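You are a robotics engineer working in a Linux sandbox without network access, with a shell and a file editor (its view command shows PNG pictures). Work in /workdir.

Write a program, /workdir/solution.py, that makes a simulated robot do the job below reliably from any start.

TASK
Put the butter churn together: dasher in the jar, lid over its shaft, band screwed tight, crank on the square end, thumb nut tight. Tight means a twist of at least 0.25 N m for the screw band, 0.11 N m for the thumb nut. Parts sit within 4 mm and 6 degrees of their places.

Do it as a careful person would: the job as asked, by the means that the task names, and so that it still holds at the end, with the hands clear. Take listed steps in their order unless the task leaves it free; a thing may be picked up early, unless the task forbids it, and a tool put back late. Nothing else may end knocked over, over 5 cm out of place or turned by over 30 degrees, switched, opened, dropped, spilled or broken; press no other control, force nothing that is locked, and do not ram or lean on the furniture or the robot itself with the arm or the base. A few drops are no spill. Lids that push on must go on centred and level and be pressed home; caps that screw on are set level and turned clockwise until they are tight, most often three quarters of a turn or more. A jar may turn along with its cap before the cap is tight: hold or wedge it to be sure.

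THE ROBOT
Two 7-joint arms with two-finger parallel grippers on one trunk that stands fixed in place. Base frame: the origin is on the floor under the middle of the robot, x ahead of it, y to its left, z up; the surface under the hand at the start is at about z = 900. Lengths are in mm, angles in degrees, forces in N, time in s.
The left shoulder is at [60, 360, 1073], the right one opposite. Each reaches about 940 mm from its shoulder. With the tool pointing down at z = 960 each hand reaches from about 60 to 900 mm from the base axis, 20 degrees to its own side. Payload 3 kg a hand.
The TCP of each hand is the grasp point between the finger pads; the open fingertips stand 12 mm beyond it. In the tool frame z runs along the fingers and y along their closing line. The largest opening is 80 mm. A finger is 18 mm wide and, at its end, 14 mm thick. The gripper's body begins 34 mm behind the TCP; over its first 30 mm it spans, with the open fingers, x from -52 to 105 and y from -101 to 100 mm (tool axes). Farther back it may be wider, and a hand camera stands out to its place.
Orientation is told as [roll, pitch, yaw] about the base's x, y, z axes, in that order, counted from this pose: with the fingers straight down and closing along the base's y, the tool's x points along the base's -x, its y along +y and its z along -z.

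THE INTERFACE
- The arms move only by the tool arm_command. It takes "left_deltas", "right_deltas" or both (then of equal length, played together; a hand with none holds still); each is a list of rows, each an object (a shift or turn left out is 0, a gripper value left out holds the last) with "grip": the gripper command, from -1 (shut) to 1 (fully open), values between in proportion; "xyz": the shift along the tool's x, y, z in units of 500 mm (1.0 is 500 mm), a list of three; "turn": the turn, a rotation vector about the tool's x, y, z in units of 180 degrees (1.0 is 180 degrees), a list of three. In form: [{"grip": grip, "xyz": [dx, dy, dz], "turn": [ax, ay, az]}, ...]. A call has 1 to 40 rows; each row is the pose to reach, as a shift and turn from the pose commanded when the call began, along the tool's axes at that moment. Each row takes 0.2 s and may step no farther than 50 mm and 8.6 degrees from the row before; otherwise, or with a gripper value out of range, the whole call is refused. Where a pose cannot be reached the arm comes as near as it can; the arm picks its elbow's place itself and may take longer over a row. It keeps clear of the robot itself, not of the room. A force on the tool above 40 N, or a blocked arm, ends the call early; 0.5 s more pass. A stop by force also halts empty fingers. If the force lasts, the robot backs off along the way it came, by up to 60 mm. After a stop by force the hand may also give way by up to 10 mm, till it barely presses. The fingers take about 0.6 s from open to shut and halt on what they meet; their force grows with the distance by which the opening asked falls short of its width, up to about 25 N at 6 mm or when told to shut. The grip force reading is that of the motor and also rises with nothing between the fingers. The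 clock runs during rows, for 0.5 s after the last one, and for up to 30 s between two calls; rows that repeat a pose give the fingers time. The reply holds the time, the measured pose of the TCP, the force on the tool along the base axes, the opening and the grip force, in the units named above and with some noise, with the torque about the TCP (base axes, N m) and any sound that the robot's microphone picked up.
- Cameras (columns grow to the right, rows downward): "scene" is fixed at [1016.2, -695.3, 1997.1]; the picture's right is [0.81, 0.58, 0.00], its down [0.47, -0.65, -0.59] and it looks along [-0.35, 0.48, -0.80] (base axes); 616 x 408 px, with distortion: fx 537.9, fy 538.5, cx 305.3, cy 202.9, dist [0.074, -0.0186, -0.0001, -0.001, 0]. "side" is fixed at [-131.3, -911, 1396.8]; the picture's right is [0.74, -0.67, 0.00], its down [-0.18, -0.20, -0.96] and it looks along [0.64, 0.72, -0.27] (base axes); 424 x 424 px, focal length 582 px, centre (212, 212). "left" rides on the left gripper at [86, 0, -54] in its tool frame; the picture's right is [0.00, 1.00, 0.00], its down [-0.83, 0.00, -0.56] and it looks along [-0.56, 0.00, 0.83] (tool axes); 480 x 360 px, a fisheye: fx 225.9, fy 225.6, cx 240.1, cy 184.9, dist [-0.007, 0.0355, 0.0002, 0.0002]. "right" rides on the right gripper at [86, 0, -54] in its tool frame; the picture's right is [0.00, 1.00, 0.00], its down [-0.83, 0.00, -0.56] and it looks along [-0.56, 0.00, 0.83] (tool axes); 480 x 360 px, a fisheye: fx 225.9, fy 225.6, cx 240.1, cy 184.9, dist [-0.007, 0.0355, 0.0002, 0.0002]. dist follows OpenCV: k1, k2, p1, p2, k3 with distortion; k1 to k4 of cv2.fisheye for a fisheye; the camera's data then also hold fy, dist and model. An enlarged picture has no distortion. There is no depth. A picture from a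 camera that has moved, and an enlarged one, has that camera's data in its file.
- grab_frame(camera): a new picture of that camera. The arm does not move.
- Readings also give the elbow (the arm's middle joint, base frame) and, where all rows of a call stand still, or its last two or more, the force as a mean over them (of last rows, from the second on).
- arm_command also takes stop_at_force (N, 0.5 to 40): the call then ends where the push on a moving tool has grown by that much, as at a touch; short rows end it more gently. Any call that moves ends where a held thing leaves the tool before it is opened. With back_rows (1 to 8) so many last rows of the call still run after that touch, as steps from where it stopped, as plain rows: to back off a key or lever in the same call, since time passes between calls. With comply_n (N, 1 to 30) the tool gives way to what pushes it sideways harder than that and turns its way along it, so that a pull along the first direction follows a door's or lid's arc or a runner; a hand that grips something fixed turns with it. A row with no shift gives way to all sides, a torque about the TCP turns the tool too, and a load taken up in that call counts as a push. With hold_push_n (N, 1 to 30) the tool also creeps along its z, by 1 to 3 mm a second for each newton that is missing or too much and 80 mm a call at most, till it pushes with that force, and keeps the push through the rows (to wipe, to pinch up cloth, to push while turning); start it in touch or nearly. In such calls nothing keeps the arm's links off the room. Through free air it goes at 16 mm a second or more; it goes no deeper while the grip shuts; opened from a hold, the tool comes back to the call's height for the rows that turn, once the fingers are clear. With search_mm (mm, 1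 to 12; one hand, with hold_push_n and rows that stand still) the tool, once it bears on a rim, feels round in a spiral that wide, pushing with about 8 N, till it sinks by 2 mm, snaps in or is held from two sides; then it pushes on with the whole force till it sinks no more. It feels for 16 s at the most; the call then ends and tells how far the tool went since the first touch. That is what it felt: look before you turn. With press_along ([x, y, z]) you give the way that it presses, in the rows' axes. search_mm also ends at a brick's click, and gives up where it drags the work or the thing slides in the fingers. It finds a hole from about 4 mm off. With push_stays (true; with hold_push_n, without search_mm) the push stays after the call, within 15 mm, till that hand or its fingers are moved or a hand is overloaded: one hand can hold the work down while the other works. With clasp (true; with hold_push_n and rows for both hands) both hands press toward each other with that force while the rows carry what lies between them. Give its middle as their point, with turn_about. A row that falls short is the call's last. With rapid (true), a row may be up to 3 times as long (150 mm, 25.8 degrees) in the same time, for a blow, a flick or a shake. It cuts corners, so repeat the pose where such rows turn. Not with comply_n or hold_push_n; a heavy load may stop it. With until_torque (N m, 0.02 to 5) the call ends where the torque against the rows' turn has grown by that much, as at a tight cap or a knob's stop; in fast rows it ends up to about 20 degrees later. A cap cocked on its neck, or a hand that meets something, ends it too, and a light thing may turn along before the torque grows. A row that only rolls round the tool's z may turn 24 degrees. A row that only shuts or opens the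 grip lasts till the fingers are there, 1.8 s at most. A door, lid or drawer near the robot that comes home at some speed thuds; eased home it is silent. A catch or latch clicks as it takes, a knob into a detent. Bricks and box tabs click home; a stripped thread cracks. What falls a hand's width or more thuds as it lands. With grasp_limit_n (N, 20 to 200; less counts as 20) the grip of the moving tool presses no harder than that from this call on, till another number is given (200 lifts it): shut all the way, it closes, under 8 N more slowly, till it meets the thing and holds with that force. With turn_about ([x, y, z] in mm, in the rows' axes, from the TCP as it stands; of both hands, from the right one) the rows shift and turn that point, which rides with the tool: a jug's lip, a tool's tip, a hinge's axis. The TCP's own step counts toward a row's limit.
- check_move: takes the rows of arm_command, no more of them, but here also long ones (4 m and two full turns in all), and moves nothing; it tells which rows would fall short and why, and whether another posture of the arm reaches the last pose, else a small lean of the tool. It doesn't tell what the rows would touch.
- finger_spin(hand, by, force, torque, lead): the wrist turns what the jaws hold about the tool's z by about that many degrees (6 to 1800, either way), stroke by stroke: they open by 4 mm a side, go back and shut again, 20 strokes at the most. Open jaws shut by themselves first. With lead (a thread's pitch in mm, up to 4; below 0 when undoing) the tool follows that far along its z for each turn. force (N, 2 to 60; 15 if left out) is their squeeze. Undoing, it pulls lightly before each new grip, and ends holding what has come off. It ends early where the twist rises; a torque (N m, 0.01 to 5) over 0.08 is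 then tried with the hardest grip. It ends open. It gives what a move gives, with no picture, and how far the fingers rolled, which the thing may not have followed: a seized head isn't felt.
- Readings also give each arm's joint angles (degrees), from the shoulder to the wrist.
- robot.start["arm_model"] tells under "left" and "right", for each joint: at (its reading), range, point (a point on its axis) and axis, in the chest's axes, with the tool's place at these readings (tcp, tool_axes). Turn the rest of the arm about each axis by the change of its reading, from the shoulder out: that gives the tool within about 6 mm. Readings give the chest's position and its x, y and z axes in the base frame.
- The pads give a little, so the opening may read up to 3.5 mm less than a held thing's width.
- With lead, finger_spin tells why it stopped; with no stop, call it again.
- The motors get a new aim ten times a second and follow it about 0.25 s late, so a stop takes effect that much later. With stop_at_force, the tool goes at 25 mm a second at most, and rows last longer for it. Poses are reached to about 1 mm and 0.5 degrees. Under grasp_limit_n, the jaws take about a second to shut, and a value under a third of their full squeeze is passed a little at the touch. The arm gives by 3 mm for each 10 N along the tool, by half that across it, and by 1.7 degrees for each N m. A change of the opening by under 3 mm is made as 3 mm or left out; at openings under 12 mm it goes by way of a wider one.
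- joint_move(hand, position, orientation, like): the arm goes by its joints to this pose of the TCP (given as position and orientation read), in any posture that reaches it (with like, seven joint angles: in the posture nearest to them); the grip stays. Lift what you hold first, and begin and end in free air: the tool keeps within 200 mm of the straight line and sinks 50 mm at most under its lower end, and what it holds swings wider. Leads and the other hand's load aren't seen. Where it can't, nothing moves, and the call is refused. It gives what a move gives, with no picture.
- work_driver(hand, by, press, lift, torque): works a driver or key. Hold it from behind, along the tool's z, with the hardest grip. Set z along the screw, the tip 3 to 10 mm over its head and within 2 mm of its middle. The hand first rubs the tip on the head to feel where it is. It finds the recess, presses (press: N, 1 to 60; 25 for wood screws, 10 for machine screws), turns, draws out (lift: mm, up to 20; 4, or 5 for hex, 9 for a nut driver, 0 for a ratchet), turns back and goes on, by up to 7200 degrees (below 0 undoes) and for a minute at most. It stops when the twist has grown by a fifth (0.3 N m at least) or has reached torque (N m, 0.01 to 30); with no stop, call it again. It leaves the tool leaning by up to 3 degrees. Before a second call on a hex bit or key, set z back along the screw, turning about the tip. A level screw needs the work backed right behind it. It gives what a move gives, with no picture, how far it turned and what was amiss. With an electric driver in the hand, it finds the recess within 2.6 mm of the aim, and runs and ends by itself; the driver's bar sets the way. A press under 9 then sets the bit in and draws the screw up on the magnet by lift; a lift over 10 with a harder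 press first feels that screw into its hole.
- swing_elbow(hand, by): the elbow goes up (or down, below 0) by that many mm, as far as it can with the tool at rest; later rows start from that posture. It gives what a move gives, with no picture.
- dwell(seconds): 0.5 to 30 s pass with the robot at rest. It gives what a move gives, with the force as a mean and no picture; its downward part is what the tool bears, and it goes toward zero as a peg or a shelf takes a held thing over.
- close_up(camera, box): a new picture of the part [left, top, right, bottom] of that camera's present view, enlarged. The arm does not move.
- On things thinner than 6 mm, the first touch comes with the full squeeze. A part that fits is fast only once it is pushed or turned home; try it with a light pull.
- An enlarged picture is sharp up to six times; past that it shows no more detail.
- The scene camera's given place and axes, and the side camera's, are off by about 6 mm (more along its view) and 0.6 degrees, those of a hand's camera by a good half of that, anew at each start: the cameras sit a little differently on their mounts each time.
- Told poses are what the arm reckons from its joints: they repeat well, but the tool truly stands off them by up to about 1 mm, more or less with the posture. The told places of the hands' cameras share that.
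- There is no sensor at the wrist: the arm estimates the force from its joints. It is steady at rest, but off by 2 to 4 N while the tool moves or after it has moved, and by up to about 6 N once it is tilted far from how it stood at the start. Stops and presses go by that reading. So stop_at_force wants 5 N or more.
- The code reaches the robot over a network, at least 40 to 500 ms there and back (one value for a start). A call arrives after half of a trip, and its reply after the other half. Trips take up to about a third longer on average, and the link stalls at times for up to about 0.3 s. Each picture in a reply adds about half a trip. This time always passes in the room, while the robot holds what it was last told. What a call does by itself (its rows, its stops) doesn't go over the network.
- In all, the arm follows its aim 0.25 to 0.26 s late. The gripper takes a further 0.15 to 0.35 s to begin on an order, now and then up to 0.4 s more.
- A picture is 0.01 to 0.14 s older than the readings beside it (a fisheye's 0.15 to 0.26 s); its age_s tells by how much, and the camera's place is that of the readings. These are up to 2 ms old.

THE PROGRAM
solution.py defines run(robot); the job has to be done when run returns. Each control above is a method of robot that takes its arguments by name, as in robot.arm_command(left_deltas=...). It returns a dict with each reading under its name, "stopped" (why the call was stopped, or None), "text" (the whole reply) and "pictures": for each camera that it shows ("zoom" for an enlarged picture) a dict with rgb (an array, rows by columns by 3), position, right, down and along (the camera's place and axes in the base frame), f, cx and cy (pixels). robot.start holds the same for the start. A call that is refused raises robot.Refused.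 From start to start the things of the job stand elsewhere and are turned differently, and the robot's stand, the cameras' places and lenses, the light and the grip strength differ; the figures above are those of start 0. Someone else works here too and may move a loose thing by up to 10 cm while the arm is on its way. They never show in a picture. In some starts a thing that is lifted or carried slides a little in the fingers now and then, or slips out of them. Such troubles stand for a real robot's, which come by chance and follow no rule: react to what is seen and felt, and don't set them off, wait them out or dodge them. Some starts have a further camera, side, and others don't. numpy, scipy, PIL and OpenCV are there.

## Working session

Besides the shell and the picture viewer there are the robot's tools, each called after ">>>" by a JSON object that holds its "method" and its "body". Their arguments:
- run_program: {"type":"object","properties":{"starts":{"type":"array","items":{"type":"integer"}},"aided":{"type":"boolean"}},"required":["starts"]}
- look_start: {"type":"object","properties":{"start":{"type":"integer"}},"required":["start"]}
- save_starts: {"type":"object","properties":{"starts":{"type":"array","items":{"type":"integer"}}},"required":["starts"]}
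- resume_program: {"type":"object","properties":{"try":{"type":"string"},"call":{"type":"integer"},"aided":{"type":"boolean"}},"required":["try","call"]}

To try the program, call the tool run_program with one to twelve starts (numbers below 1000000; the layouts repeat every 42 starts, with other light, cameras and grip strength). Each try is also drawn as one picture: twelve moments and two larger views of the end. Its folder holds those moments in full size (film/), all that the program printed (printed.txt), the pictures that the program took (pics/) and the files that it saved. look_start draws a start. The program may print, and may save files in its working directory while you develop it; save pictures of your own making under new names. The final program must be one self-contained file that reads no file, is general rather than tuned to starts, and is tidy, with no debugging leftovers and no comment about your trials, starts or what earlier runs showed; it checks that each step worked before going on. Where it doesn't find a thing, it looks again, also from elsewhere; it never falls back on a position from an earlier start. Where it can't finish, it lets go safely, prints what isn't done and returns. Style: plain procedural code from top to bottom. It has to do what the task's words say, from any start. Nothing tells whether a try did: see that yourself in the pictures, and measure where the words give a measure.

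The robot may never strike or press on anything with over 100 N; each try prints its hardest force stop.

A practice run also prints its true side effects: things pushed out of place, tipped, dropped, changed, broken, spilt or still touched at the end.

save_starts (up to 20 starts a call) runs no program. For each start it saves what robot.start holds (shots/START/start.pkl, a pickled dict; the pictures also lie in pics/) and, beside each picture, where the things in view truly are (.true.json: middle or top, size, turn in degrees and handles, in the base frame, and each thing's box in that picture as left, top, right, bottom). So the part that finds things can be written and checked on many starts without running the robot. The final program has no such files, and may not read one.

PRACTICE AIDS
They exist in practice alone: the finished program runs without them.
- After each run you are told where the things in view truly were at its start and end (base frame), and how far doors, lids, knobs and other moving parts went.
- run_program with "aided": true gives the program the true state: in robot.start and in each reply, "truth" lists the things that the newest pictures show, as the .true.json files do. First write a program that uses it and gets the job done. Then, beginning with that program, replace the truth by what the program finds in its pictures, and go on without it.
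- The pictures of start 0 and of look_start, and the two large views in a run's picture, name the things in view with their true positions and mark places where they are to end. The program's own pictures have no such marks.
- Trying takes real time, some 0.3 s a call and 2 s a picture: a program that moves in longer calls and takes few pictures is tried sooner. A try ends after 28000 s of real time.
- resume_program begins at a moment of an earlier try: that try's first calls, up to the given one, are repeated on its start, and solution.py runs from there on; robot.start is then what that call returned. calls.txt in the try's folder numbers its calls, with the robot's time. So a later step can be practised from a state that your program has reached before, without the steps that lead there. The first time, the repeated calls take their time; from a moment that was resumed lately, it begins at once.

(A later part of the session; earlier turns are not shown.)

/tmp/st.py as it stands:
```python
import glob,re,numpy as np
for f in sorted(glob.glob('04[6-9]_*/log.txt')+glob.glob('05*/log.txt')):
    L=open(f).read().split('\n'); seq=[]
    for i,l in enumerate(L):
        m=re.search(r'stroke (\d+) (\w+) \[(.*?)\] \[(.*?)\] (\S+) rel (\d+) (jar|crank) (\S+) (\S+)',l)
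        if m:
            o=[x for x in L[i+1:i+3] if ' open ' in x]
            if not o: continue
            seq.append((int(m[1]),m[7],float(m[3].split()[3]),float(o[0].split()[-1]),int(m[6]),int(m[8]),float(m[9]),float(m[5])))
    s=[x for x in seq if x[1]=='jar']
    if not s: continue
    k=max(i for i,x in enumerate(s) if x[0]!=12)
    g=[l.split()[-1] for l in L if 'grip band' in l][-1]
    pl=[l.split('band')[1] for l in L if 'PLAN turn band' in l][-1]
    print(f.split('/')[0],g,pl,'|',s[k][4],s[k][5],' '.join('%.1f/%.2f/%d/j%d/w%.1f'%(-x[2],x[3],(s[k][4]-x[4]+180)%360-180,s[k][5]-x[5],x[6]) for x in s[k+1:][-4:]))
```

```bash
cd /workdir/dev; cat head.py geo.py shapes.py arm.py motion.py dev.py
```

```text
import cv2
import numpy as np
from scipy import ndimage
from scipy.spatial import cKDTree
from scipy.spatial.transform import Rotation

HANDS = ('left', 'right')
STATE = {}

# ---------------------------------------------------------------- poses

DOWN = np.diag([-1.0, 1.0, -1.0])


def pose(p=(0, 0, 0), R=None):
    T = np.eye(4)
    T[:3, 3] = p
    if R is not None:
        T[:3, :3] = R
    return T


def spin(axis, degrees):
    return Rotation.from_euler(axis, degrees, degrees=True).as_matrix()


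def inv(T):
    return pose(-T[:3, :3].T @ T[:3, 3], T[:3, :3].T)


def apply(T, points):
    return np.asarray(points, float) @ T[:3, :3].T + T[:3, 3]


def nudged(T, d):
    """T shifted by d[:3] mm and turned about its own origin by d[3:] degrees (outer axes)."""
    return pose(T[:3, 3] + d[:3], Rotation.from_rotvec(d[3:6], degrees=True).as_matrix() @ T[:3, :3])


def gap(A, B):
    """The nudge that takes A to B."""
    return np.r_[B[:3, 3] - A[:3, 3], Rotation.from_matrix(B[:3, :3] @ A[:3, :3].T).as_rotvec(degrees=True)]


def raised(T, dz):
    return pose(T[:3, 3] + [0, 0, dz], T[:3, :3])


def tilt_of(T):
    return np.degrees(np.arccos(np.clip(T[2, 2], -1, 1)))


def yaw_of(T):
    return np.degrees(np.arctan2(T[1, 0], T[0, 0]))


def wrapped(degrees, near=0.0, period=360):
    """The angle that differs from degrees by whole periods and lies nearest to near."""
    return (degrees - near + period / 2) % period - period / 2 + near


def unit(v):
    return v / np.maximum(np.linalg.norm(v, axis=-1, keepdims=True), 1e-9)


# ---------------------------------------------------------------- shapes of the parts
# A shape is a list of pieces in the part's own frame (z up its axis, origin at its foot):
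#   ('round', x, y, radius, z0, z1, edges)       a solid cylinder; edges from top, bottom and sides
#   ('block', x, y, half_x, half_y, z0, z1, edges)  a solid box
#   ('ring', x, y, radius, z) and ('line', corners)  lines that hide nothing


def square(half, z):
    return ('line', [(half, half, z), (-half, half, z), (-half, -half, z), (half, -half, z), (half, half, z)])


def paddle(along_x):
    """Two opposite blades of the dasher."""
    rim = [(6, 0), (22.8, 0), (25.3, 2.5), (25.3, 65), (19.8, 70.7), (6, 70.7)]
    lines = [('line', [(s * a, b, z) if along_x else (b, s * a, z) for a, z in rim]) for s in (1, -1) for b in (2.45, -2.45)]
    return lines + [('block', 0, 0) + ((25.2, 2.4) if along_x else (2.4, 25.2)) + (0, 65, '')]


TIP = [('round', 0, 0, 2.54, 186.2, 196.1, 'ts'), ('ring', 0, 0, 1.5, 197.5), ('block', 0, 0, 3.07, 3.07, 172.5, 186.2, 'ts')]
SHAPES = {
    'jar': [('ring', 0, 0, 28.2, 150), ('ring', 0, 0, 30.3, 150), ('ring', 0, 0, 45.7, 115), ('round', 0, 0, 47, 10, 106, 's')],
    'dasher': TIP + [('round', 0, 0, 5.05, 70.7, 172.2, 'ts')] + paddle(True) + paddle(False),
    'lid': [('round', 0, 0, 30.8, 4.4, 6.4, 't'), ('round', 0, 0, 27, 0, 4.4, ''), ('round', 0, 0, 10.92, 6.4, 31.2, 'bs'), ('ring', 0, 0, 10.1, 32), ('ring', 0, 0, 5.45, 32)],
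    'band': [('round', 0, 0, 33.7, 2, 16.3, 'ts'), ('ring', 0, 0, 24.95, 16.3), ('round', 0, 0, 34.3, 0.2, 1.5, 'b')],
    'crank': [('round', 0, 0, 10.0, 0, 14.2, 'tbs'), square(3.42, 14.2), ('block', 28, 0, 20, 6.3, 0, 5.1, ''),
              ('line', [(11, 6.3, 5.1), (45, 6.3, 5.1)]), ('line', [(11, -6.3, 5.1), (45, -6.3, 5.1)]), ('round', 56, 0, 8.5, 12, 39, 'ts')],
    'nut': [('round', 0, 0, 10.6, 3.9, 13.1, 'tbs'), ('ring', 0, 0, 2.83, 14), ('ring', 0, 0, 2.83, 0), ('round', 0, 0, 7.63, 0, 3.8, 'b')],
}


def raised_shape(shape, dz):
    pieces = []
    for kind, *d in shape:
        if kind == 'line':
            pieces.append((kind, [(x, y, z + dz) for x, y, z in d[0]]))
        else:
            pieces.append((kind, *d[:3], d[3] + dz) if kind == 'ring' else (kind, *d[:-3], d[-3] + dz, d[-2] + dz, d[-1]))
    return pieces


def outline(shape, eye, step):
    """Points along the edges of a shape as they are seen from eye, with their directions and their piece's number."""
    points, ways, pieces = [], [], []

    def add(p, t, k):
        points.append(p), ways.append(t), pieces.append(np.full(len(p), k))

    def line(a, b, k):
        a, b = np.array(a, float), np.array(b, float)
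        n = max(2, int(np.linalg.norm(b - a) / step))
        add(a + (np.arange(n)[:, None] + 0.5) / n * (b - a), np.tile(unit(b - a), (n, 1)), k)

    def ring(x, y, r, z, k):
        a = np.linspace(0, 2 * np.pi, max(8, int(2 * np.pi * r / step)), endpoint=False)
        add(np.c_[x + r * np.cos(a), y + r * np.sin(a), 0 * a + z], np.c_[-np.sin(a), np.cos(a), 0 * a], k)

    for k, (kind, *d) in enumerate(shape):
        if kind == 'ring':
            ring(*d, k)
        elif kind == 'line':
            for a, b in zip(d[0], d[0][1:]):
                line(a, b, k)
        elif kind == 'round':
            x, y, r, z0, z1, edges = d
            for z in [z1] * ('t' in edges) + [z0] * ('b' in edges):
                ring(x, y, r, z, k + (0.1 if z == z1 else 0.2))
            far = np.hypot(eye[0] - x, eye[1] - y)
            if 's' in edges and far > 1.2 * r:
                for s in (1, -1):
                    a = np.arctan2(eye[1] - y, eye[0] - x) + s * np.arccos(r / far)
                    ends = [(x + r * np.cos(a), y + r * np.sin(a), z) for z in (z0, z1)[::s]]
                    line(*ends, k + 0.3)
        else:
            x, y, hx, hy, z0, z1, edges = d
            corners = [(x + hx, y + hy), (x - hx, y + hy), (x - hx, y - hy), (x + hx, y - hy)]
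            for a, b in zip(corners, corners[1:] + corners[:1]):
                for z in [z1] * ('t' in edges) + [z0] * ('b' in edges):
                    line(a + (z,), b + (z,), k + (0.1 if z == z1 else 0.2))
                if 's' in edges:
                    line(a + (z0,), a + (z1,), k + 0.3)
    return np.vstack(points), np.vstack(ways), np.concatenate(pieces)


def hidden(points, eye, shape, grow=-0.15):
    """Which points lie behind a solid piece of the shape."""
    ray = eye - points
    ray = np.where(abs(ray) < 1e-9, 1e-9, ray)
    out = np.zeros(len(points), bool)
    for kind, *d in shape:
        if kind == 'round':
            x, y, r, z0, z1, _ = d
            t = np.sort(np.c_[z0 - grow - points[:, 2], z1 + grow - points[:, 2]] / ray[:, 2:], 1)
            lo, hi = np.maximum(t[:, 0], 0), np.minimum(t[:, 1], 1)
            p = points[:, :2] - (x, y)
            t = np.clip(-(p * ray[:, :2]).sum(1) / (ray[:, :2] ** 2).sum(1), lo, hi)
            out |= (lo < hi) & (np.linalg.norm(p + t[:, None] * ray[:, :2], axis=1) < r + grow)
        elif kind == 'block':
            x, y, hx, hy, z0, z1, _ = d
            a = (np.array([x - hx, y - hy, z0]) - grow - points) / ray
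            b = (np.array([x + hx, y + hy, z1]) + grow - points) / ray
            out |= np.maximum(np.minimum(a, b).max(1), 0) < np.minimum(np.maximum(a, b).min(1), 1)
    return out


def gripper_shape(width):
    """What of the gripper stands in its own camera's view, in the tool frame."""
    shape = [('block', 0, 0, 26, 101, -100, -35, '')]
    for s in (1, -1):
        shape += [('block', 0, s * (width / 2 + 7), 9, 7, -9, 12, ''), ('block', 0, s * (width / 2 + 13), 10, 10, -22, -4, ''),
                  ('block', 0, s * (width / 2 + 17), 11, 11, -36, -20, '')]
    return shape


def finger_edges(width):
    """The edges of the fingers and of the palm that the hand's camera sees, in the tool frame."""
    edges = [((9, 1, 9.1), (9, 12.5, 9.1)), ((9, 9.28, 7), (9, 9.28, -5)), ((9, 14.34, 6), (9, 14.34, -5)),
             ((9, 1.5, -6), (9, 7, -6)), ((-8.87, 1, -6), (-8.87, 7, -6)), ((8, 8.11, -6), (-7.9, 8.11, -6)),
             ((9, 16.75, -8), (9, 26.43, -23)), ((9, 9.08, -8), (9, 17.77, -22)), ((-8.87, 8.67, -8), (-8.87, 12.98, -16))]
    palm = ('line', [(16.2, -45, -35.18), (16.2, 45, -35.18)])
    return [palm] + [('line', [(x, s * (width / 2 + y), z) for x, y, z in edge]) for s in (1, -1) for edge in edges]


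BODY = [('block', 0, 0, 20, 102, -80, -34, ''), ('block', 0, 0, 31, 102, -112, -80, ''), ('block', -41, 0, 11, 16, -80, -45, ''),
        ('block', 85, 0, 11, 18, -82, -48, ''), ('block', 103, 0, 7, 18, -82, -60, ''), ('block', 52, 0, 24, 14, -100, -62, '')]
WRIST = [('block', 0, 0, 25, 92, -152, -112, ''), ('round', 0, 0, 45, -260, -112, '')]


def surface(shape, step=12.0):
    """Points all over the solid pieces and the rings of a shape."""
    points = []
    for kind, *d in shape:
        if kind != 'line':
            x, y, half_x, half_y, z0, z1 = {'block': d[:6], 'round': d[:3] + d[2:5], 'ring': d[:3] + d[2:4] + d[3:4]}[kind]
            half = np.array([half_x, half_y, (z1 - z0) / 2])
            cube = np.stack(np.meshgrid(*(np.linspace(-1, 1, int(2 * h / step) + 2) for h in half)), -1).reshape(-1, 3)
            cube = cube[abs(cube).max(1) == 1]
            if kind != 'block':
                cube[:, :2] = unit(cube[:, :2]) * abs(cube[:, :2]).max(1, keepdims=True)
            points.append(cube * half + [x, y, (z0 + z1) / 2])
    return np.vstack(points)


def hand_points(opening=None):
    """Points on the hand in the tool frame; without an opening, the fingers are left out."""
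    return np.vstack([surface(BODY + (gripper_shape(opening)[1:] if opening else []), 14), surface(WRIST, 28)])


# ---------------------------------------------------------------- the arms' geometry
# A stance is a tool pose written as x, y, z, yaw, lean, roll. With a positive lean the camera's side of the hand dips.


def pose_of(stances):
    stances = np.asarray(stances, float)
    T = np.zeros(stances.shape[:-1] + (4, 4))
    turn = Rotation.from_euler('ZYX', stances[..., 3:].reshape(-1, 3) * [1, -1, 1], degrees=True).as_matrix()
    T[..., :3, :3], T[..., :3, 3], T[..., 3, 3] = (turn @ DOWN).reshape(T[..., :3, :3].shape), stances[..., :3], 1
    return T


def stance_of(hand, T, near=None):
    """The stance of a tool pose, with the yaw within half a turn of near, or else of the wrist's middle."""
    angles = Rotation.from_matrix((T[..., :3, :3] @ DOWN).reshape(-1, 3, 3)).as_euler('ZYX', degrees=True) * [1, -1, 1]
    stances = np.concatenate([T[..., :3, 3], angles.reshape(T.shape[:-2] + (3,))], -1)
    stances[..., 3] = wrapped(stances[..., 3], middle_yaw(hand, stances) if near is None else near)
    return stances


def middle_yaw(hand, points):
    """The yaw from which the wrist can turn about as far to either side."""
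    return bearing(hand, points) + (45 if hand == 'right' else -45)


def shoulder(hand):
    return apply(STATE['chest'], STATE['arms'][hand]['point'][0])


def bearing(hand, points):
    way = np.asarray(points)[..., :2] - shoulder(hand)[:2]
    return np.degrees(np.arctan2(way[..., 1], way[..., 0]))


def links(hand, q):
    """For rows of joint angles: the tool's axes and place, and a point on each joint with its axis."""
    arm = STATE['arms'][hand]
    R, p = np.tile(STATE['chest'][:3, :3], (len(q), 1, 1)), STATE['chest'][:3, 3]
    points, axes = [], []
    for axis, point, angle in zip(unit(np.array(arm['axis'])), np.array(arm['point']), np.radians(q - arm['at']).T):
        points.append(R @ point + p), axes.append(R @ axis)
        R = R @ Rotation.from_rotvec(angle[:, None] * axis).as_matrix()
        p = points[-1] - R @ point
    return R @ np.array(arm['tool_axes']).T, R @ arm['tcp'] + p, np.stack(points, 1), np.stack(axes, 1)


def follow(hand, q, routes):
    """Play routes of stances through from the joint angles q, as the arm would.

    Returns the joint angles at each stance and the ease up to there: the least distance in degrees from a joint's end,
    from the stretched arm and from a swinging shoulder. It is negative where the arm would fall short.
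    """
    low, high = np.array(STATE['arms'][hand]['range']).T + np.array([[0, 0, 0, 30, 0, 0, 0], [0] * 7])
    q = np.tile(q, (len(routes), 1)) if np.ndim(q) == 1 else np.array(q, float)
    ease, angles, eases = np.full(len(q), 99.0), [], []
    for a, b in zip(routes.swapaxes(0, 1), routes.swapaxes(0, 1)[1:]):
        count = int((abs(b - a) / [30, 30, 30, 9, 6, 6]).max()) + 1
        for share in np.r_[np.arange(1, count + 1) / count, 1]:
            T = pose_of(a + share * (b - a))
            R, p, points, axes = links(hand, q)
            miss = np.c_[(T[:, :3, 3] - p) / 1000, Rotation.from_matrix(T[:, :3, :3] @ R.swapaxes(1, 2)).as_rotvec()]
            J = np.concatenate([np.cross(axes, p[:, None] - points) / 1000, axes], 2)
            step = np.degrees(J @ np.linalg.solve(J.swapaxes(1, 2) @ J + 1e-5 * np.eye(6), miss[..., None]))[..., 0]
            q = q + np.clip(step, -40, 40)
            ease = np.minimum(ease, np.minimum(np.minimum(q - low, high - q).min(1), 2 * (30 - abs(step).max(1))))
        angles.append(q), eases.append(ease)
    return np.stack(angles, 1), np.stack(eases, 1)


# ---------------------------------------------------------------- moving and looking


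def act(control, **arguments):
    reply = getattr(STATE['robot'], control)(**arguments)
    if 'left_position' in reply:
        STATE['read'] = reply
    heard(reply)  # dev
    return reply


def reading(hand, what):
    return np.array(STATE['read'][hand + '_' + what], float)


def tool(hand):
    return pose(reading(hand, 'position'), spin('xyz', reading(hand, 'orientation')) @ DOWN)


def commanded(hand):
    return STATE['aims'].setdefault(hand, (tool(hand), 0))[0]


def send(paths, opening=None, **options):
    """One call that takes each hand through its tool poses. Keeps track of the commanded poses, from which rows count."""
    deltas = {}
    for hand, poses in paths.items():
        steps = [gap(np.eye(4), inv(commanded(hand)) @ T) for T in poses]
        grip = {} if opening is None else {'grip': float(np.clip(opening / 40 - 1, -1, 1))}
        deltas[hand + '_deltas'] = [dict(grip, xyz=(d[:3] / 500).tolist(), turn=(d[3:] / 180).tolist()) for d in steps]
    reply = act('arm_command', **deltas, **options)
    arrived = not reply['stopped']
    for hand, poses in paths.items():
        STATE['yaws'][hand] = stance_of(hand, tool(hand), STATE['yaws'][hand])[3]
        miss, count = gap(poses[-1], tool(hand)), STATE['aims'].pop(hand)[1]
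        there = np.linalg.norm(miss[:3]) < 2.5 and np.linalg.norm(miss[3:]) < 1.3
        if there and not reply['stopped'] and 'hold_push_n' not in options:
            STATE['aims'][hand] = (nudged(poses[-1], miss / (count + 1)), min(count + 1, 6))
        arrived &= there or 'out of reach' not in reply['text']
    return arrived


def rows_through(hand, targets, step):
    """The stances of the rows that lead from the commanded pose through the targets.

    A target is a stance, whose yaw tells which way round the hand turns, or a tool pose, which it reaches the short way.
    """
    a, rows = stance_of(hand, commanded(hand), STATE['yaws'][hand]), []
    for target in targets if isinstance(targets, list) else [targets]:
        b = target if target.ndim == 1 else stance_of(hand, target, a[3])
        turn = np.hypot(b[3] - a[3], np.linalg.norm(b[4:] - a[4:])) + 0.7 * abs(b[5] - a[5])
        count = int(max(np.linalg.norm(b[:3] - a[:3]) / step, turn / 8.0)) + 1
        a, rows = b, rows + [a + (b - a) * k / count for k in range(1, count + 1)]
    return rows


def move_hands(targets, opening=None, step=45.0, rest=0, **options):
    """Take each hand through one or more targets in straight lines. Tells whether they got there."""
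    rows = {hand: rows_through(hand, goals, step) for hand, goals in targets.items()}
    total = max(map(len, rows.values())) + rest
    rows = {hand: np.array(own + own[-1:] * (total - len(own))) for hand, own in rows.items()}
    done = 0
    while done < total:
        swing = np.max([abs(own[done:, 3:] - own[done, 3:]).sum(1) for own in rows.values()], 0)
        count = min(40, np.argmax(np.r_[swing, 999] > 165))
        if not send({hand: pose_of(own[done:done + count]) for hand, own in rows.items()}, opening, **options):
            return False
        done += count
    return True


def move(hand, targets, opening=None, step=45.0, rest=0, **options):
    return move_hands({hand: targets}, opening, step, rest, **options)


def jaws(hand, opening, **options):
    """Drive the fingers to this opening and return the width they then have."""
    act('arm_command', **{hand + '_deltas': [{'grip': float(np.clip(opening / 40 - 1, -1, 1))}]}, **options)
    return float(reading(hand, 'grip_width'))


def turned(T, centre, degrees, rise=0.0):
    """T turned about the upright line through centre."""
    return pose(np.add(centre, [0, 0, rise]), spin('z', degrees)) @ pose(-np.asarray(centre)) @ T


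def hand_view(hand, picture):
    return make_view(picture, tool(hand) @ STATE['cameras'][hand], [(gripper_shape(reading(hand, 'grip_width')), tool(hand))])


def zoom(hand, points, border=10.0):
    """An enlarged view of these points and so many mm around them from this hand's camera."""
    lens = dict(STATE['lenses'][hand], T=tool(hand) @ STATE['cameras'][hand])
    size = np.array(lens['rgb'].shape[1::-1])
    uv = np.clip(project(lens, points), 0, size)
    half = np.clip(np.ptp(uv, axis=0).max() / 2 + border * pixels_per_mm(lens, points.mean(0)), 40, 170)
    middle = np.clip((uv.min(0) + uv.max(0)) / 2, half, size - half)
    box = np.r_[middle - half, middle + half].round().astype(int).tolist()
    return keep(hand_view(hand, act('close_up', camera=hand, box=box)['pictures']['zoom']), hand)  # dev
    return hand_view(hand, act('close_up', camera=hand, box=box)['pictures']['zoom'])


def calibrate(hand):
    """Find how the hand's camera sits on its mount, from where it sees the fingers."""
    view = dict(zoom(hand, apply(tool(hand), [[0, 0, -3]]), 46), T=STATE['cameras'][hand], blockers=[])
    shape = finger_edges(reading(hand, 'grip_width'))
    T = search([view], shape, np.eye(4), grid([9, 9, 9], 1), 1)[0]
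    T, support = fit([view], shape, T, np.array([4, 4, 4, 0.3, 0.3, 0.3]), prior=np.eye(4), step=0.6)
    STATE['cameras'][hand] = inv(T) @ view['T']
    return support


def begin(robot):
    STATE.clear()
    STATE.update(robot=robot, read=robot.start, arms=robot.start['arm_model'], floor=901.0, held=None, fitted=[], tight=[], failed=[],
                 chest=pose(robot.start['chest position'], np.array(robot.start['chest axes']).T),
                 clutter=np.zeros((0, 3)), aims={}, yaws={}, trails={}, postures={}, parts={}, lenses={}, cameras={}, calibrated={})
    for hand in HANDS:
        picture = robot.start['pictures'][hand]
        u, _, v = np.linalg.svd(np.array([picture['right'], picture['down'], picture['along']]).T)
        STATE['lenses'][hand] = make_view(picture, pose(picture['position'], u @ v))
        STATE['cameras'][hand] = inv(tool(hand)) @ STATE['lenses'][hand]['T']
        STATE['yaws'][hand] = stance_of(hand, tool(hand))[3]

import pickle, types
np.set_printoptions(suppress=True, linewidth=250, precision=2)
LOG = []
def note(*a):
    out = []
    for x in a:
        if isinstance(x, np.ndarray) and x.shape == (4, 4): x = '(%.1f %.1f %.1f y%.1f t%.1f)' % (*x[:3, 3], yaw_of(x), tilt_of(x))
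        elif isinstance(x, (float, np.floating)) or (isinstance(x, np.ndarray) and x.ndim == 0): x = '%.2f' % x
        out.append(str(x))
    line = '%d c%d v%d ' % (STATE['read']['time_s'], STATE.get('calls', 0), STATE.get('n', 0)) + ' '.join(out)
    with open('log.txt', 'a') as f: f.write(line + '\n')
    if a[0] in ('SOUND', 'TRUTH'): print(line)
def heard(reply):
    STATE['calls'] = STATE.get('calls', 0) + 1
    for t in reply.get('truth') or []:
        if t['name'] in ('churn jar', 'wooden dasher', 'churn lid', 'crank', 'screw band', 'thumb nut'): STATE.setdefault('truth', {})[t['name'].split()[-1]] = t
    for l in reply['text'].split('\n'):
        if 'out of reach' in l: note('REACH', l[:400], reply['left_joint angles'], reply['right_joint angles'])
        if any(w in l.lower() for w in ('sound', 'thud', 'crack', 'click', 'microphone', 'heard')): note('SOUND', l[:150])
def rel(name):
    T = STATE.get('truth', {}); a = {'band': 'jar', 'nut': 'crank'}[name]
    return '' if name not in T or a not in T else 'rel %.0f %s %.0f' % ((T[name]['yaw'] - T[a]['yaw']) % 360, a, T[a]['yaw'])
MID={'jar':75,'dasher':98.75,'lid':16,'band':8,'nut':7}
def off(name, T):
    t = STATE.get('truth', {}).get(name)
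    if not t: return ''
    c = apply(T, [27.2, 0, 21] if name == 'crank' else [0, 0, MID[name]])
    return '{%.1f %.1f %.1f y%.0f t%s}' % (*(c - t['centre']), (yaw_of(T) - t['yaw'] + 180) % 360 - 180, t['tilt'])
def tell():
    act('grab_frame', camera='scene'); T = STATE.get('truth', {})
    note('TRUTH', ' '.join(f"{k}{[int(x) for x in T[k]['centre']]}y{T[k]['yaw']:.0f}t{T[k]['tilt']}" for k in SHAPES if k in T))
def keep(v, hand, name='z'):
    STATE['n'] = STATE.get('n', 0) + 1
    pickle.dump(dict(v, tool=tool(hand), tone=None, hand=hand, width=float(reading(hand, 'grip_width')), parts=dict(STATE['parts']), held=STATE['held'], truth=dict(STATE.get('truth', {}))), open('v%03d_%s.pkl' % (STATE['n'], name), 'wb'))
    return v
def checkpoint(name):
    note('CHECKPOINT', name)
    pickle.dump({k: v for k, v in STATE.items() if k != 'robot'}, open('state_%s.pkl' % name, 'wb'))
_act = act
def act(control, **arguments):
    reply = _act(control, **arguments)
    if control not in ('close_up', 'grab_frame', 'check_move'):
        with open('joints.txt', 'a') as f:
            for h in HANDS:
                if h + '_deltas' in arguments or arguments.get('hand') == h:
                    f.write('c%d %s %s %s\n' % (STATE['calls'], h, stance_of(h, tool(h)).round(1).tolist(), list(reply[h + '_joint angles'])))
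    return reply
```

```bash
cd /workdir/dev; cat vision.py scene.py
```

```text
# ---------------------------------------------------------------- fitting shapes to pictures


def make_view(picture, T, blockers=()):
    """A picture with its camera's pose and the shapes that hide parts of it."""
    return {'T': T, 'f': np.array([picture['f'], picture.get('fy', picture['f'])]),
            'c': np.array([picture['cx'], picture['cy']]) - 0.5, 'model': picture.get('model'), 'dist': picture.get('dist'),
            'rgb': picture['rgb'], 'tone': np.log(picture['rgb'].astype(np.float32) + 40), 'blockers': list(blockers), 'slopes': {}}


def bent(angle, k):
    return angle * np.polyval(np.r_[k[::-1], 1], angle * angle)


def project(view, points):
    q = apply(inv(view['T']), points)
    if view['model'] == 'fisheye':
        r = np.hypot(q[..., :1], q[..., 1:2]) + 1e-9
        flat = q[..., :2] / r * bent(np.arctan2(r, q[..., 2:]), view['dist'])
    else:
        flat = q[..., :2] / np.maximum(q[..., 2:], 1.0)
    return flat * view['f'] + view['c']


def in_picture(view, uv, border=3):
    h, w = view['rgb'].shape[:2]
    inside = (uv[..., 0] > border) & (uv[..., 0] < w - border) & (uv[..., 1] > border) & (uv[..., 1] < h - border)
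    if view['model'] == 'fisheye':
        inside &= np.linalg.norm(uv - view['c'], axis=-1) < 0.5 * w
    return inside


def unblocked(view, points):
    clear = np.ones(len(points), bool)
    for shape, T in view['blockers']:
        clear &= ~hidden(apply(inv(T), points), apply(inv(T), view['T'][:3, 3]), shape, 0.8)
    return clear


def sample(image, uv):
    flat = uv.reshape(-1, 2).astype(np.float32)
    padded = np.zeros((-(-len(flat) // 1024) * 1024, 2), np.float32)
    padded[:len(flat)] = flat
    out = cv2.remap(image, padded.reshape(-1, 1024, 2), None, cv2.INTER_LINEAR, borderMode=cv2.BORDER_REPLICATE)
    return out.reshape((-1,) + image.shape[2:])[:len(flat)].reshape(uv.shape[:-1] + image.shape[2:])


def pixels_per_mm(view, point):
    return np.linalg.norm(project(view, point + view['T'][:3, 0]) - project(view, point))


def visible_edges(view, shape, T, step):
    """The edge points of a shape at T that the view shows: in the shape's frame, with their normals in the picture."""
    eye = apply(inv(T), view['T'][:3, 3])
    points, ways, pieces = outline(shape, eye, step)
    uv = project(view, apply(T, points))
    along = project(view, apply(T, points + 0.1 * ways)) - uv
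    keep = ~hidden(points, eye, shape) & unblocked(view, apply(T, points)) & in_picture(view, uv)
    return points[keep], unit(along[keep]) @ [[0, -1], [1, 0]], pieces[keep]


def edge_strength(view, uv, normals, blur):
    """How clearly an edge with these normals passes through the pixels uv, from 0 to 1."""
    blur = round(max(blur, 0.7), 1)
    if blur not in view['slopes']:
        soft = cv2.GaussianBlur(view['tone'], (0, 0), blur)
        gx, gy = (cv2.Sobel(soft, cv2.CV_32F, dx, 1 - dx, scale=blur / 8) for dx in (1, 0))
        view['slopes'][blur] = np.dstack([(gx * gx).sum(2), (gx * gy).sum(2), (gy * gy).sum(2)])
    xx, xy, yy = np.moveaxis(sample(view['slopes'][blur], uv), -1, 0)
    nx, ny = normals[..., 0], normals[..., 1]
    across = xx * nx * nx + 2 * xy * nx * ny + yy * ny * ny
    return np.maximum(across - 2 * (xx + yy - across), 0) / (xx + yy + 0.06 ** 2) * in_picture(view, uv)


def search(views, shape, poses, shifts, grain):
    """The best of the poses, each shifted by each of shifts, with its score."""
    best = (None, -1.0)
    for T in np.reshape(poses, (-1, 4, 4)):
        total, count = np.zeros(len(shifts)), 1e-9
        for view in views:
            points, normals, _ = visible_edges(view, shape, T, 1.5 * grain)
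            if len(points):
                uv = project(view, apply(T, points) + shifts[:, None])
                total += edge_strength(view, uv, normals, 0.6 * grain * pixels_per_mm(view, apply(T, points.mean(0)))).sum(1)
                count += len(points)
        if total.max() / count > best[1]:
            best = (nudged(T, np.r_[shifts[total.argmax()], 0, 0, 0]), total.max() / count)
    return best


def grid(reach, grain):
    """Shifts on a lattice that reaches so far along x, y and z."""
    axes = [np.arange(-int(r / grain), int(r / grain) + 1) * grain for r in reach]
    return np.stack(np.meshgrid(*axes), -1).reshape(-1, 3).astype(float)


def nearest_edges(view, uv, normals, window):
    """How far along its normal the picture's edge lies from each point (pixels), and how clear it is."""
    steps = np.arange(-2 * (int(window) + 4), 2 * (int(window) + 4) + 1) / 2
    beside = normals @ [[0, 1], [-1, 0]]
    strip = uv[:, None, None] + normals[:, None, None] * steps[:, None, None] + beside[:, None, None] * np.arange(-2, 3)[:, None]
    profile = sample(view['tone'], strip).mean(2)
    slope = np.linalg.norm(ndimage.gaussian_filter1d(profile, 2.0, axis=1, order=1, mode='nearest'), axis=2) * 2
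    peak = np.zeros(slope.shape, bool)
    peak[:, 1:-1] = (slope[:, 1:-1] >= slope[:, :-2]) & (slope[:, 1:-1] > slope[:, 2:]) & (abs(steps[1:-1]) <= window)
    k = np.clip((peak * np.sqrt(slope) * np.exp(-(steps / window) ** 2)).argmax(1), 1, len(steps) - 2)
    a, b, c = (slope[np.arange(len(k)), k + j] for j in (-1, 0, 1))
    found = peak[np.arange(len(k)), k]
    offset = steps[k] + 0.25 * np.clip((a - c) / np.minimum(a - 2 * b + c, -1e-9), -1, 1)
    return offset, found * b ** 2 / (b ** 2 + 0.04 ** 2)


def fit(views, shape, T, doubt, reach=2.0, prior=None, step=1.0, axes=np.eye(3)):
    """Move a shape from T until its edges lie on the pictures' edges.

    doubt gives the standard deviations (mm, degrees) by which it may be off prior, along and about axes. Returns the
    pose and the share of its visible edges that the pictures bear out.
    """
    prior = T if prior is None else prior
    stiff = np.kron(np.eye(2), axes) @ np.diag(1 / np.maximum(doubt, 1e-3) ** 2) @ np.kron(np.eye(2), axes).T
    support = 0.0
    for window in np.geomspace(reach, 0.3, 8):
        rows, misses, weights, borne = [], [], [], []
        for view in views:
            points, normals, _ = visible_edges(view, shape, T, step)
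            if len(points) < 5:
                continue
            scale = pixels_per_mm(view, apply(T, points.mean(0)))
            uv = project(view, apply(T, points))
            span = max(window * scale, 2.5)
            offset, clear = nearest_edges(view, uv, normals, span)
            moved = [project(view, apply(nudged(T, 0.01 * e), points)) - uv for e in np.eye(6)]
            rows.append(np.stack([(m * normals).sum(1) for m in moved], 1) * 100 / span)
            misses.append(offset / span), weights.append(clear), borne.append(clear * (abs(offset) < 0.7 * span))
        if not rows:
            return T, 0.0
        J, miss, weight = np.vstack(rows), np.concatenate(misses), np.concatenate(weights)
        d = np.zeros(6)
        for _ in range(4):
            w = weight / (1 + ((miss - J @ d) / 0.3) ** 2)
            d = np.linalg.solve(J.T @ (w[:, None] * J) + stiff, J.T @ (w * miss) + stiff @ gap(T, prior))
        T, support = nudged(T, d), np.concatenate(borne).mean()
    return T, support


# ---------------------------------------------------------------- the counter and what stands on it

CELL = 4.0
CORNER = np.array([320.0, -640.0])
CELLS = (200, 320)
LAYERS = 28

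# What a part looks like from afar: rings of one colour, each as (colour, radius, height).
MARKS = {
    'jar': [('edge', 29.3, 150), ('edge', 46, 112), ('edge', 30, 141), ('bare', 62, 0)],
    'dasher': [('gold', 0, 20), ('gold', 0, 60), ('gold', 0, 112), ('gold', 0, 150), ('bare', 36, 150), ('bare', 50, 0)],
    'lid': [('red', 4, 20), ('pale', 23, 6), ('bare', 46, 0)],
    'band': [('gold', 30, 14), ('bare', 9, 0), ('bare', 52, 0)],
    'crank': [('red', 4, 6), ('bare', 26, 0)],
    'nut': [('gold', 4, 6), ('bare', 24, 0), ('bare', 12, 60)],
}


def cell_points(height, stride=1):
    x, y = np.meshgrid(*(c + CELL * np.arange(0, n, stride) for c, n in zip(CORNER, CELLS)), indexing='ij')
    return np.stack([x, y, np.full(x.shape, STATE['floor'] + height)], -1)


def above(value, limit, width):
    return 0.5 + 0.5 * np.tanh((value - limit) / width)


def open_pixels(view):
    """Which pixels of a fisheye picture show the room, rather than the hand or what it holds."""
    h, w = view['rgb'].shape[:2]
    uv = np.stack(np.meshgrid(np.arange(1.0, w, 3), np.arange(1.0, h, 3)), -1).reshape(-1, 2)
    flat = (uv - view['c']) / view['f']
    angle = np.linspace(0, 1.5, 100)
    angle = np.interp(np.linalg.norm(flat, axis=1), bent(angle, view['dist']), angle)[:, None]
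    clear = unblocked(view, apply(view['T'], 400 * np.c_[unit(flat) * np.sin(angle), np.cos(angle)])) & in_picture(view, uv)
    return cv2.resize(ndimage.minimum_filter(clear.reshape(h // 3, w // 3), 3).astype(np.float32), (w, h))


def colours(view):
    """For each pixel: whether it shows the room, and how much it is of the bare counter, of brass or wood, red, pale, on an edge."""
    if 'colours' not in view:
        shown, rgb = open_pixels(view), cv2.GaussianBlur(view['rgb'].astype(np.float32), (0, 0), 0.6)
        uv = project(view, cell_points(0, 3)[13:])
        ground = sample(rgb, uv[sample(shown, uv) > 0.5])
        ground = np.median(ground[ground.sum(1) <= np.percentile(ground.sum(1), 50)], 0)
        r, g, b = np.moveaxis(np.log((rgb + 8) / (ground + 8)), 2, 0)
        gold, red = above(g - b, 0.08, 0.08) * above(g, 0.45, 0.25), above(r - g, 0.35, 0.15) * above(r, 0.45, 0.25)
        plain = (1 - gold) * (1 - red)
        maps = {'shown': 1, 'bare': plain * above(-g, -0.85, 0.2), 'gold': gold, 'red': red, 'pale': plain * above(g, 0.6, 0.4),
                'edge': above(ndimage.gaussian_gradient_magnitude(view['tone'].mean(2), 0.8), 0.035, 0.025)}
        maps['clear'] = ndimage.minimum_filter(maps['bare'], 3) > 0.75
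        view['colours'] = {name: (shown * values).astype(np.float32) for name, values in maps.items()}
    return view['colours']


def colour_sums(views, names, points):
    """For each of these colours, its sum over the views at these points."""
    pixels = [project(view, points) for view in views]
    return [sum(sample(colours(view)[name], uv) for view, uv in zip(views, pixels)) for name in names]


def likely_places(views, name):
    """For each cell, how well the colours around it agree with this part standing there."""
    score = np.ones(CELLS)
    for colour, radius, height in MARKS[name]:
        total, shown = colour_sums(views, (colour, 'shown'), cell_points(height))
        steps = np.arange(-int(radius / CELL) - 1, int(radius / CELL) + 2)
        ring = np.maximum(1 - abs(np.hypot(*np.meshgrid(steps, steps)) - radius / CELL), 0)
        score *= cv2.filter2D(total, -1, ring / ring.sum()) / (cv2.filter2D(shown, -1, ring / ring.sum()) + 0.3)
    return score


def on_map(cells, points):
    """The values that a map of the counter has under these points."""
    return sample(cells.astype(np.float32), ((points[..., :2] - CORNER) / CELL)[..., ::-1])


def inland(points):
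    """How far these points are inside the counter's edge."""
    return on_map(CELL * ndimage.distance_transform_edt(STATE['counter']), points)


def map_counter(views):
    """Find where the counter is and what space over it is taken.

    Space is free where the bare counter is seen through it. The rest is taken where it hides counter that is known
    to be bare, or where it reaches all the way down.
    """
    bare, gold, red, shown = colour_sums(views, ('bare', 'gold', 'red', 'shown'), cell_points(0))
    patches = ndimage.label(ndimage.binary_opening(gold + red < 0.3 * shown - 0.4, iterations=4))[0]
    counter = np.maximum.accumulate(patches == np.bincount(patches[patches > 0]).argmax(), 0)
    STATE['counter'] = cv2.morphologyEx(counter.astype(np.uint8), cv2.MORPH_CLOSE, np.ones((1, 45))) > 0
    bare = ndimage.binary_erosion((bare > 0.5 * shown + 0.5) & STATE['counter'])
    points = np.stack([cell_points(2 * CELL * (k + 1), 2) for k in range(LAYERS)], 2)
    clear, hiding, shown = np.zeros((3,) + points.shape[:-1])
    for view in views:
        eye, uv = view['T'][:3, 3], project(view, points)
        behind = eye + (points - eye) * (STATE['floor'] - eye[2]) / (points[..., 2:] - eye[2])
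        clear += sample(colours(view)['clear'], uv)
        shown += sample(colours(view)['shown'], uv)
        hiding += (sample(colours(view)['shown'] - colours(view)['bare'], uv) > 0.6) * on_map(bare, behind)
    unseen = (clear < 0.7) & STATE['counter'][::2, ::2, None]
    lumps = ndimage.label(np.minimum.accumulate(unseen, 2) | (unseen & (hiding > 2.5)), np.ones((3, 3, 3)))[0]
    sure = (lumps > 0) & (np.bincount(lumps.ravel())[lumps] > 15)
    STATE['taken'] = ndimage.binary_dilation(sure, iterations=14, mask=(clear < 0.3 + 0.12 * shown) & ((shown > 7.5) | (hiding > 2.5)))


def find(views, name, shape, also=()):
    """Where the views show this part standing, among the likeliest places and those given: its pose and its score."""
    likely = likely_places(views, name) * (inland(cell_points(0)) > 12.5)
    peaks = np.argsort(-(likely * (likely == ndimage.maximum_filter(likely, 9))).ravel())[:6]
    turns, along_arm = range(0, {'crank': 360, 'dasher': 90}.get(name, 1), 12), (0, 22, 44) if name == 'crank' else [0]
    guesses, found = [pose(R=spin('z', a)) @ pose([-x, 0, 0]) for a in turns for x in along_arm], []
    for place in list(cell_points(0).reshape(-1, 3)[peaks]) + list(also):
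        near = [view for view in views if sample(colours(view)['shown'], project(view, place[None]))[0] > 0.5]
        near = sorted(near, key=lambda view: np.linalg.norm(view['T'][:3, 3] - place))[:6]
        T = search(near, shape, pose(place) @ np.array(guesses), grid([12, 12, 0], 3), 3)[0]
        found.append(search(near, shape, [T @ pose(R=spin('z', a)) for a in (-5, 0, 5)], grid([3, 3, 0], 1), 1))
    return max(found, key=lambda f: f[1] * (on_map(ndimage.maximum_filter(likely, 5), f[0][None, :3, 3])[0] + 0.01) ** 0.25)


def size_of(name):
    return np.ptp(surface(SHAPES[name]), axis=0).max()


def middle_of(name, T):
    return apply(T, surface(SHAPES[name], 3)).mean(0)


def laid(name, R, place):
    """The pose with these axes in which a part rests on the counter with its middle over place."""
    points = surface(SHAPES[name], 3) @ R.T
    return pose(np.r_[place[:2] - points[:, :2].mean(0), STATE['floor'] - points[:, 2].min()], R)


def covered_places(views, known):
    """The middles of the patches where something covers the counter that is not among the known things."""
    points = cell_points(7)
    clear, shown = colour_sums(views, ('clear', 'shown'), points)
    covered = (clear < 0.7 + 0.1 * shown) & (shown > 3) & ndimage.binary_erosion(STATE['counter'], iterations=2)
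    covered[covered] = known.query(points[covered], distance_upper_bound=22)[0] > 22
    patches, count = ndimage.label(covered, np.ones((3, 3)))
    return [points[patches == k].mean(0) for k in range(1, count + 1) if (patches == k).sum() > 8]


def clutter_around(parts):
    """The taken space that is not that of these parts, as points."""
    points = np.stack([cell_points(2 * CELL * (k + 1), 2) for k in range(LAYERS)], 2)
    own = cKDTree(np.vstack([apply(P, surface(SHAPES[name], 6)) for name, P in parts.items()]))
    distance = np.zeros(STATE['taken'].shape)
    distance[STATE['taken']] = own.query(points[STATE['taken']])[0]
    lumps, count = ndimage.label(distance > 20, np.ones((3, 3, 3)))
    apart = np.r_[0, ndimage.maximum(distance, lumps, np.arange(1, count + 1))] > 60
    return points[apart[lumps]]
```

```bash
cd /workdir/dev; cat t55.py t58.py base.py st.py /tmp/ed.py mkres.sh res.py lg.sh; ls ../runs/053_start86/state*; ls -d ../runs/05[1-3]*
```

```text
# replan from saved checkpoints with the old and the new arm model
import sys; A0=sys.argv[1:]; sys.argv=['x','x']
exec(open('/workdir/dev/sv.py').read())
import time,os
def note(*a): pass
for d in sorted(glob.glob('/workdir/runs/051_*')+glob.glob('/workdir/runs/052_*'))[int(A0[0])::2]:
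    out=[]
    for cp,name in (('survey_','dasher'),('run_errand_dasher','lid'),('run_errand_lid','band'),('run_errand_band','turn band'),('tighten_band_','crank'),('run_errand_crank','nut'),('run_errand_nut','turn nut')):
        f=d+'/state_%s.pkl'%cp
        if not os.path.exists(f): continue
        STATE.update(pickle.load(open(f,'rb'))); STATE['failed']=[]
        if name.startswith('turn'):
            p=plan_turning(name[5:]); out.append('%s:%s'%(name,p and '%s%d/%d c%.0f+%.0f'%(p[0]['hand'][0],p[0]['lean'],p[0]['span'],p[0]['cost'],p[1]['cost'])))
        elif name in STATE['parts']:
            p=plan_errand(name); out.append('%s:%s'%(name,p and '%s%s c%.0f r%.0f'%(p['hand'][0],'R'*p['relay'],p['cost'],p['dbg'][0])))
    print(d.split('/')[-1],' | '.join(out),flush=True)
import sys; A0=sys.argv[1:]; sys.argv=['x','x']
exec(open('/workdir/dev/sv.py').read())
import time,os
d,cp=A0[:2]
STATE.update(pickle.load(open('/workdir/runs/%s/state_%s.pkl'%(d,cp),'rb'))); STATE['failed']=[]
hand='right'; name='nut'; P=STATE['parts'][name]
for xy in (STATE['parts']['jar'][:2,3].copy(),(755,25),(755,55)):
    J=STATE['parts']['jar'].copy(); J[:2,3]=xy; move_churn('jar',J)
    tree=obstacles([name]); pts=hand_points(42); res=[]
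    H=np.array([stance_of(hand,grip_pose(apply(P,[0,0,9]),y,l,901)[None])[0] for y in list(range(140,200,5))+list(range(-50,30,5)) for l in (-30,-36,-42,-46,-50,30,36)])
    H=H[np.linalg.norm(wrist_from_shoulder(hand,H),axis=1)<812]; H=H[placed(H,hand_points())[:,:,2].min(1)>906]
    r0=room(tree,placed(H,pts)); H=H[r0>6]
    for h in H:
        V=np.array([[np.cos(np.radians(a))*np.cos(np.radians(e)),np.sin(np.radians(a))*np.cos(np.radians(e)),np.sin(np.radians(e))] for e in (25,40,55,75) for a in range(0,360,15)]+[[0,0,1]])
        hold=np.tile(h,(len(V),1)); start=hold+np.c_[110*V,0*V]; high=lifted(hand,start,901+CRUISE)
        q,e=from_park(hand,[high,start,hold]); c=arm_room(tree,hand,q)*(e>2)
        for k in np.flatnonzero(c>5):
            path=np.concatenate([between(start[[k]],hold[[k]],11),between(high[[k]],start[[k]],10)],1)
            res.append((round(min(c[k],room(tree,placed(path,pts))[0])),round(c[k]),round(e[k]),h[3:5].round().tolist(),(110*V[k]).round().tolist()))
    print(np.round(xy)); [print('  ',r) for r in sorted(res,reverse=True)[:8]]
import numpy as np, cv2, pickle
from scipy.spatial.transform import Rotation as Rot
R0 = np.diag([-1.0, 1.0, -1.0])
S = {}
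def rot(roll=0, pitch=0, yaw=0):
    return Rot.from_euler('xyz', [roll, pitch, yaw], degrees=True).as_matrix() @ R0
def pose(h):
    r = S['r']
    return np.array(r[h + '_position'], float), rot(*r[h + '_orientation'])
def call(name, **k):
    r = getattr(S['robot'], name)(**k)
    if 'left_position' in r: S['r'] = r
    return r
def move(h, p, R=None, grip=None, step=40.0, astep=8.0, hold=0, **k):
    p = np.array(p, float)
    while True:
        p0, A = pose(h)
        if R is None: R = A
        d = A.T @ (p - p0); w = Rot.from_matrix(A.T @ R).as_rotvec(degrees=True)
        n = max(1, int(np.ceil(max(np.linalg.norm(d) / step, np.linalg.norm(w) / astep))))
        rows = []
        for i in range(1, min(n, 38) + 1):
            row = {'xyz': list(d * i / n / 500), 'turn': list(w * i / n / 180)}
            if grip is not None: row['grip'] = grip / 40.0 - 1
            rows.append(row)
        rows += [rows[-1]] * hold
        r = call('arm_command', **{h + '_deltas': rows}, **k)
        if n <= 38 or r['stopped']: return r
def truth(r):
    return {t['name']: t for t in r['truth']}
def project(pic, P):
    d = np.array(P, float) - pic['position']
    x, y, z = d @ pic['right'], d @ pic['down'], d @ pic['along']
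    if pic.get('model') == 'fisheye':
        r = np.hypot(x, y); t = np.arctan2(r, z); k = pic['dist']
        td = t * (1 + k[0]*t**2 + k[1]*t**4 + k[2]*t**6 + k[3]*t**8)
        s = td / np.maximum(r, 1e-9)
        return np.stack([pic['cx'] + pic['f'] * x * s, pic['cy'] + pic['fy'] * y * s], -1)
    return np.stack([pic['cx'] + pic['f'] * x / z, pic['cy'] + pic.get('fy', pic['f']) * y / z], -1)
import glob,re,sys,collections,numpy as np
D=collections.defaultdict(list)
for f in sorted(glob.glob('/workdir/runs/%s_start*/log.txt'%sys.argv[1])):
    cur=None;held=False
    for l in open(f):
        w=l.split()
        if w[3]=='PLAN': cur=w[4];held=False
        if w[3]=='grip': held=True
        if w[3]=='SETBACK': cur='recover'
        m=re.search(r'(see|seated|follow|pointer) (\w+ )?\([^)]*\) ([\d.]+)',l)
        if m: D[(m[1],m[2],'for '+cur if held and m[1]=='see' else '')].append((float(m[3]),f[14:-8].replace('_start','/')+':'+w[2]))
for k,v in D.items():
    v.sort(); print(*k,len(v),'med %.2f'%v[len(v)//2][0],' '.join('%.2f(%s)'%x for x in v[:6]))
def sub(f, a, b, n=1):
    s = open(f).read(); assert s.count(a) == n, (f, a, s.count(a)); open(f, 'w').write(s.replace(a, b))
#!/bin/bash
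# usage: mkres.sh run checkpoint [python statement]
cat > /workdir/dev/res.py <<F

def run(robot):
    STATE.update(pickle.load(open('/workdir/runs/$1/state_$2.pkl', 'rb')), robot=robot)
    $3
    assemble(True)
F
/workdir/dev/b.sh res.py; grep "CHECKPOINT $2\$" /workdir/runs/$1/log.txt

def run(robot):
    STATE.update(pickle.load(open('/workdir/runs/041_start0/state_crank.pkl', 'rb')), robot=robot)
    
    assemble()
#!/bin/bash
# usage: lg.sh run_start [from-pattern] [width]
sed -n "/${2:-.}/,\$p" /workdir/runs/$1/log.txt | grep -v "grip band\|grip nut\|TRUTH" | cut -d' ' -f2- | sed 's/True//; s/ t0.0//g; s/  */ /g; s/\[ /[/g' | awk '/ stroke /{printf "%s%s", (j?"\n":""), $0; j=1; next} {if(j&&/ open /){printf " o%s d%s",$4,$5} else {if(j&&/follow/){$1="";$2="";$3="";$4="";print " |" $0} else print (j?"\n":"") $0; j=0}}' | sed 's/  */ /g' | cut -c1-${3:-190}
../runs/053_start86/state_recover_nut.pkl
../runs/053_start86/state_run_errand_band.pkl
../runs/053_start86/state_run_errand_crank.pkl
../runs/053_start86/state_run_errand_dasher.pkl
../runs/053_start86/state_run_errand_lid.pkl
../runs/053_start86/state_survey_.pkl
../runs/053_start86/state_tighten_band_.pkl
../runs/053_start86/state_withdraw_.pkl
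../runs/051_start47
../runs/051_start50
../runs/051_start51
../runs/051_start52
../runs/051_start53
../runs/051_start55
../runs/051_start56
../runs/051_start57
../runs/051_start58
../runs/051_start59
../runs/051_start61
../runs/051_start62
../runs/052_start103
../runs/052_start28
../runs/052_start52
../runs/052_start58
../runs/052_start59
../runs/052_start63
../runs/052_start64
../runs/052_start65
../runs/052_start66
../runs/052_start68
../runs/052_start69
../runs/052_start89
../runs/053_start103
../runs/053_start58
../runs/053_start63
../runs/053_start66
../runs/053_start69
../runs/053_start71
../runs/053_start84
../runs/053_start85
../runs/053_start86
../runs/053_start87
../runs/053_start88
../runs/053_start90
```

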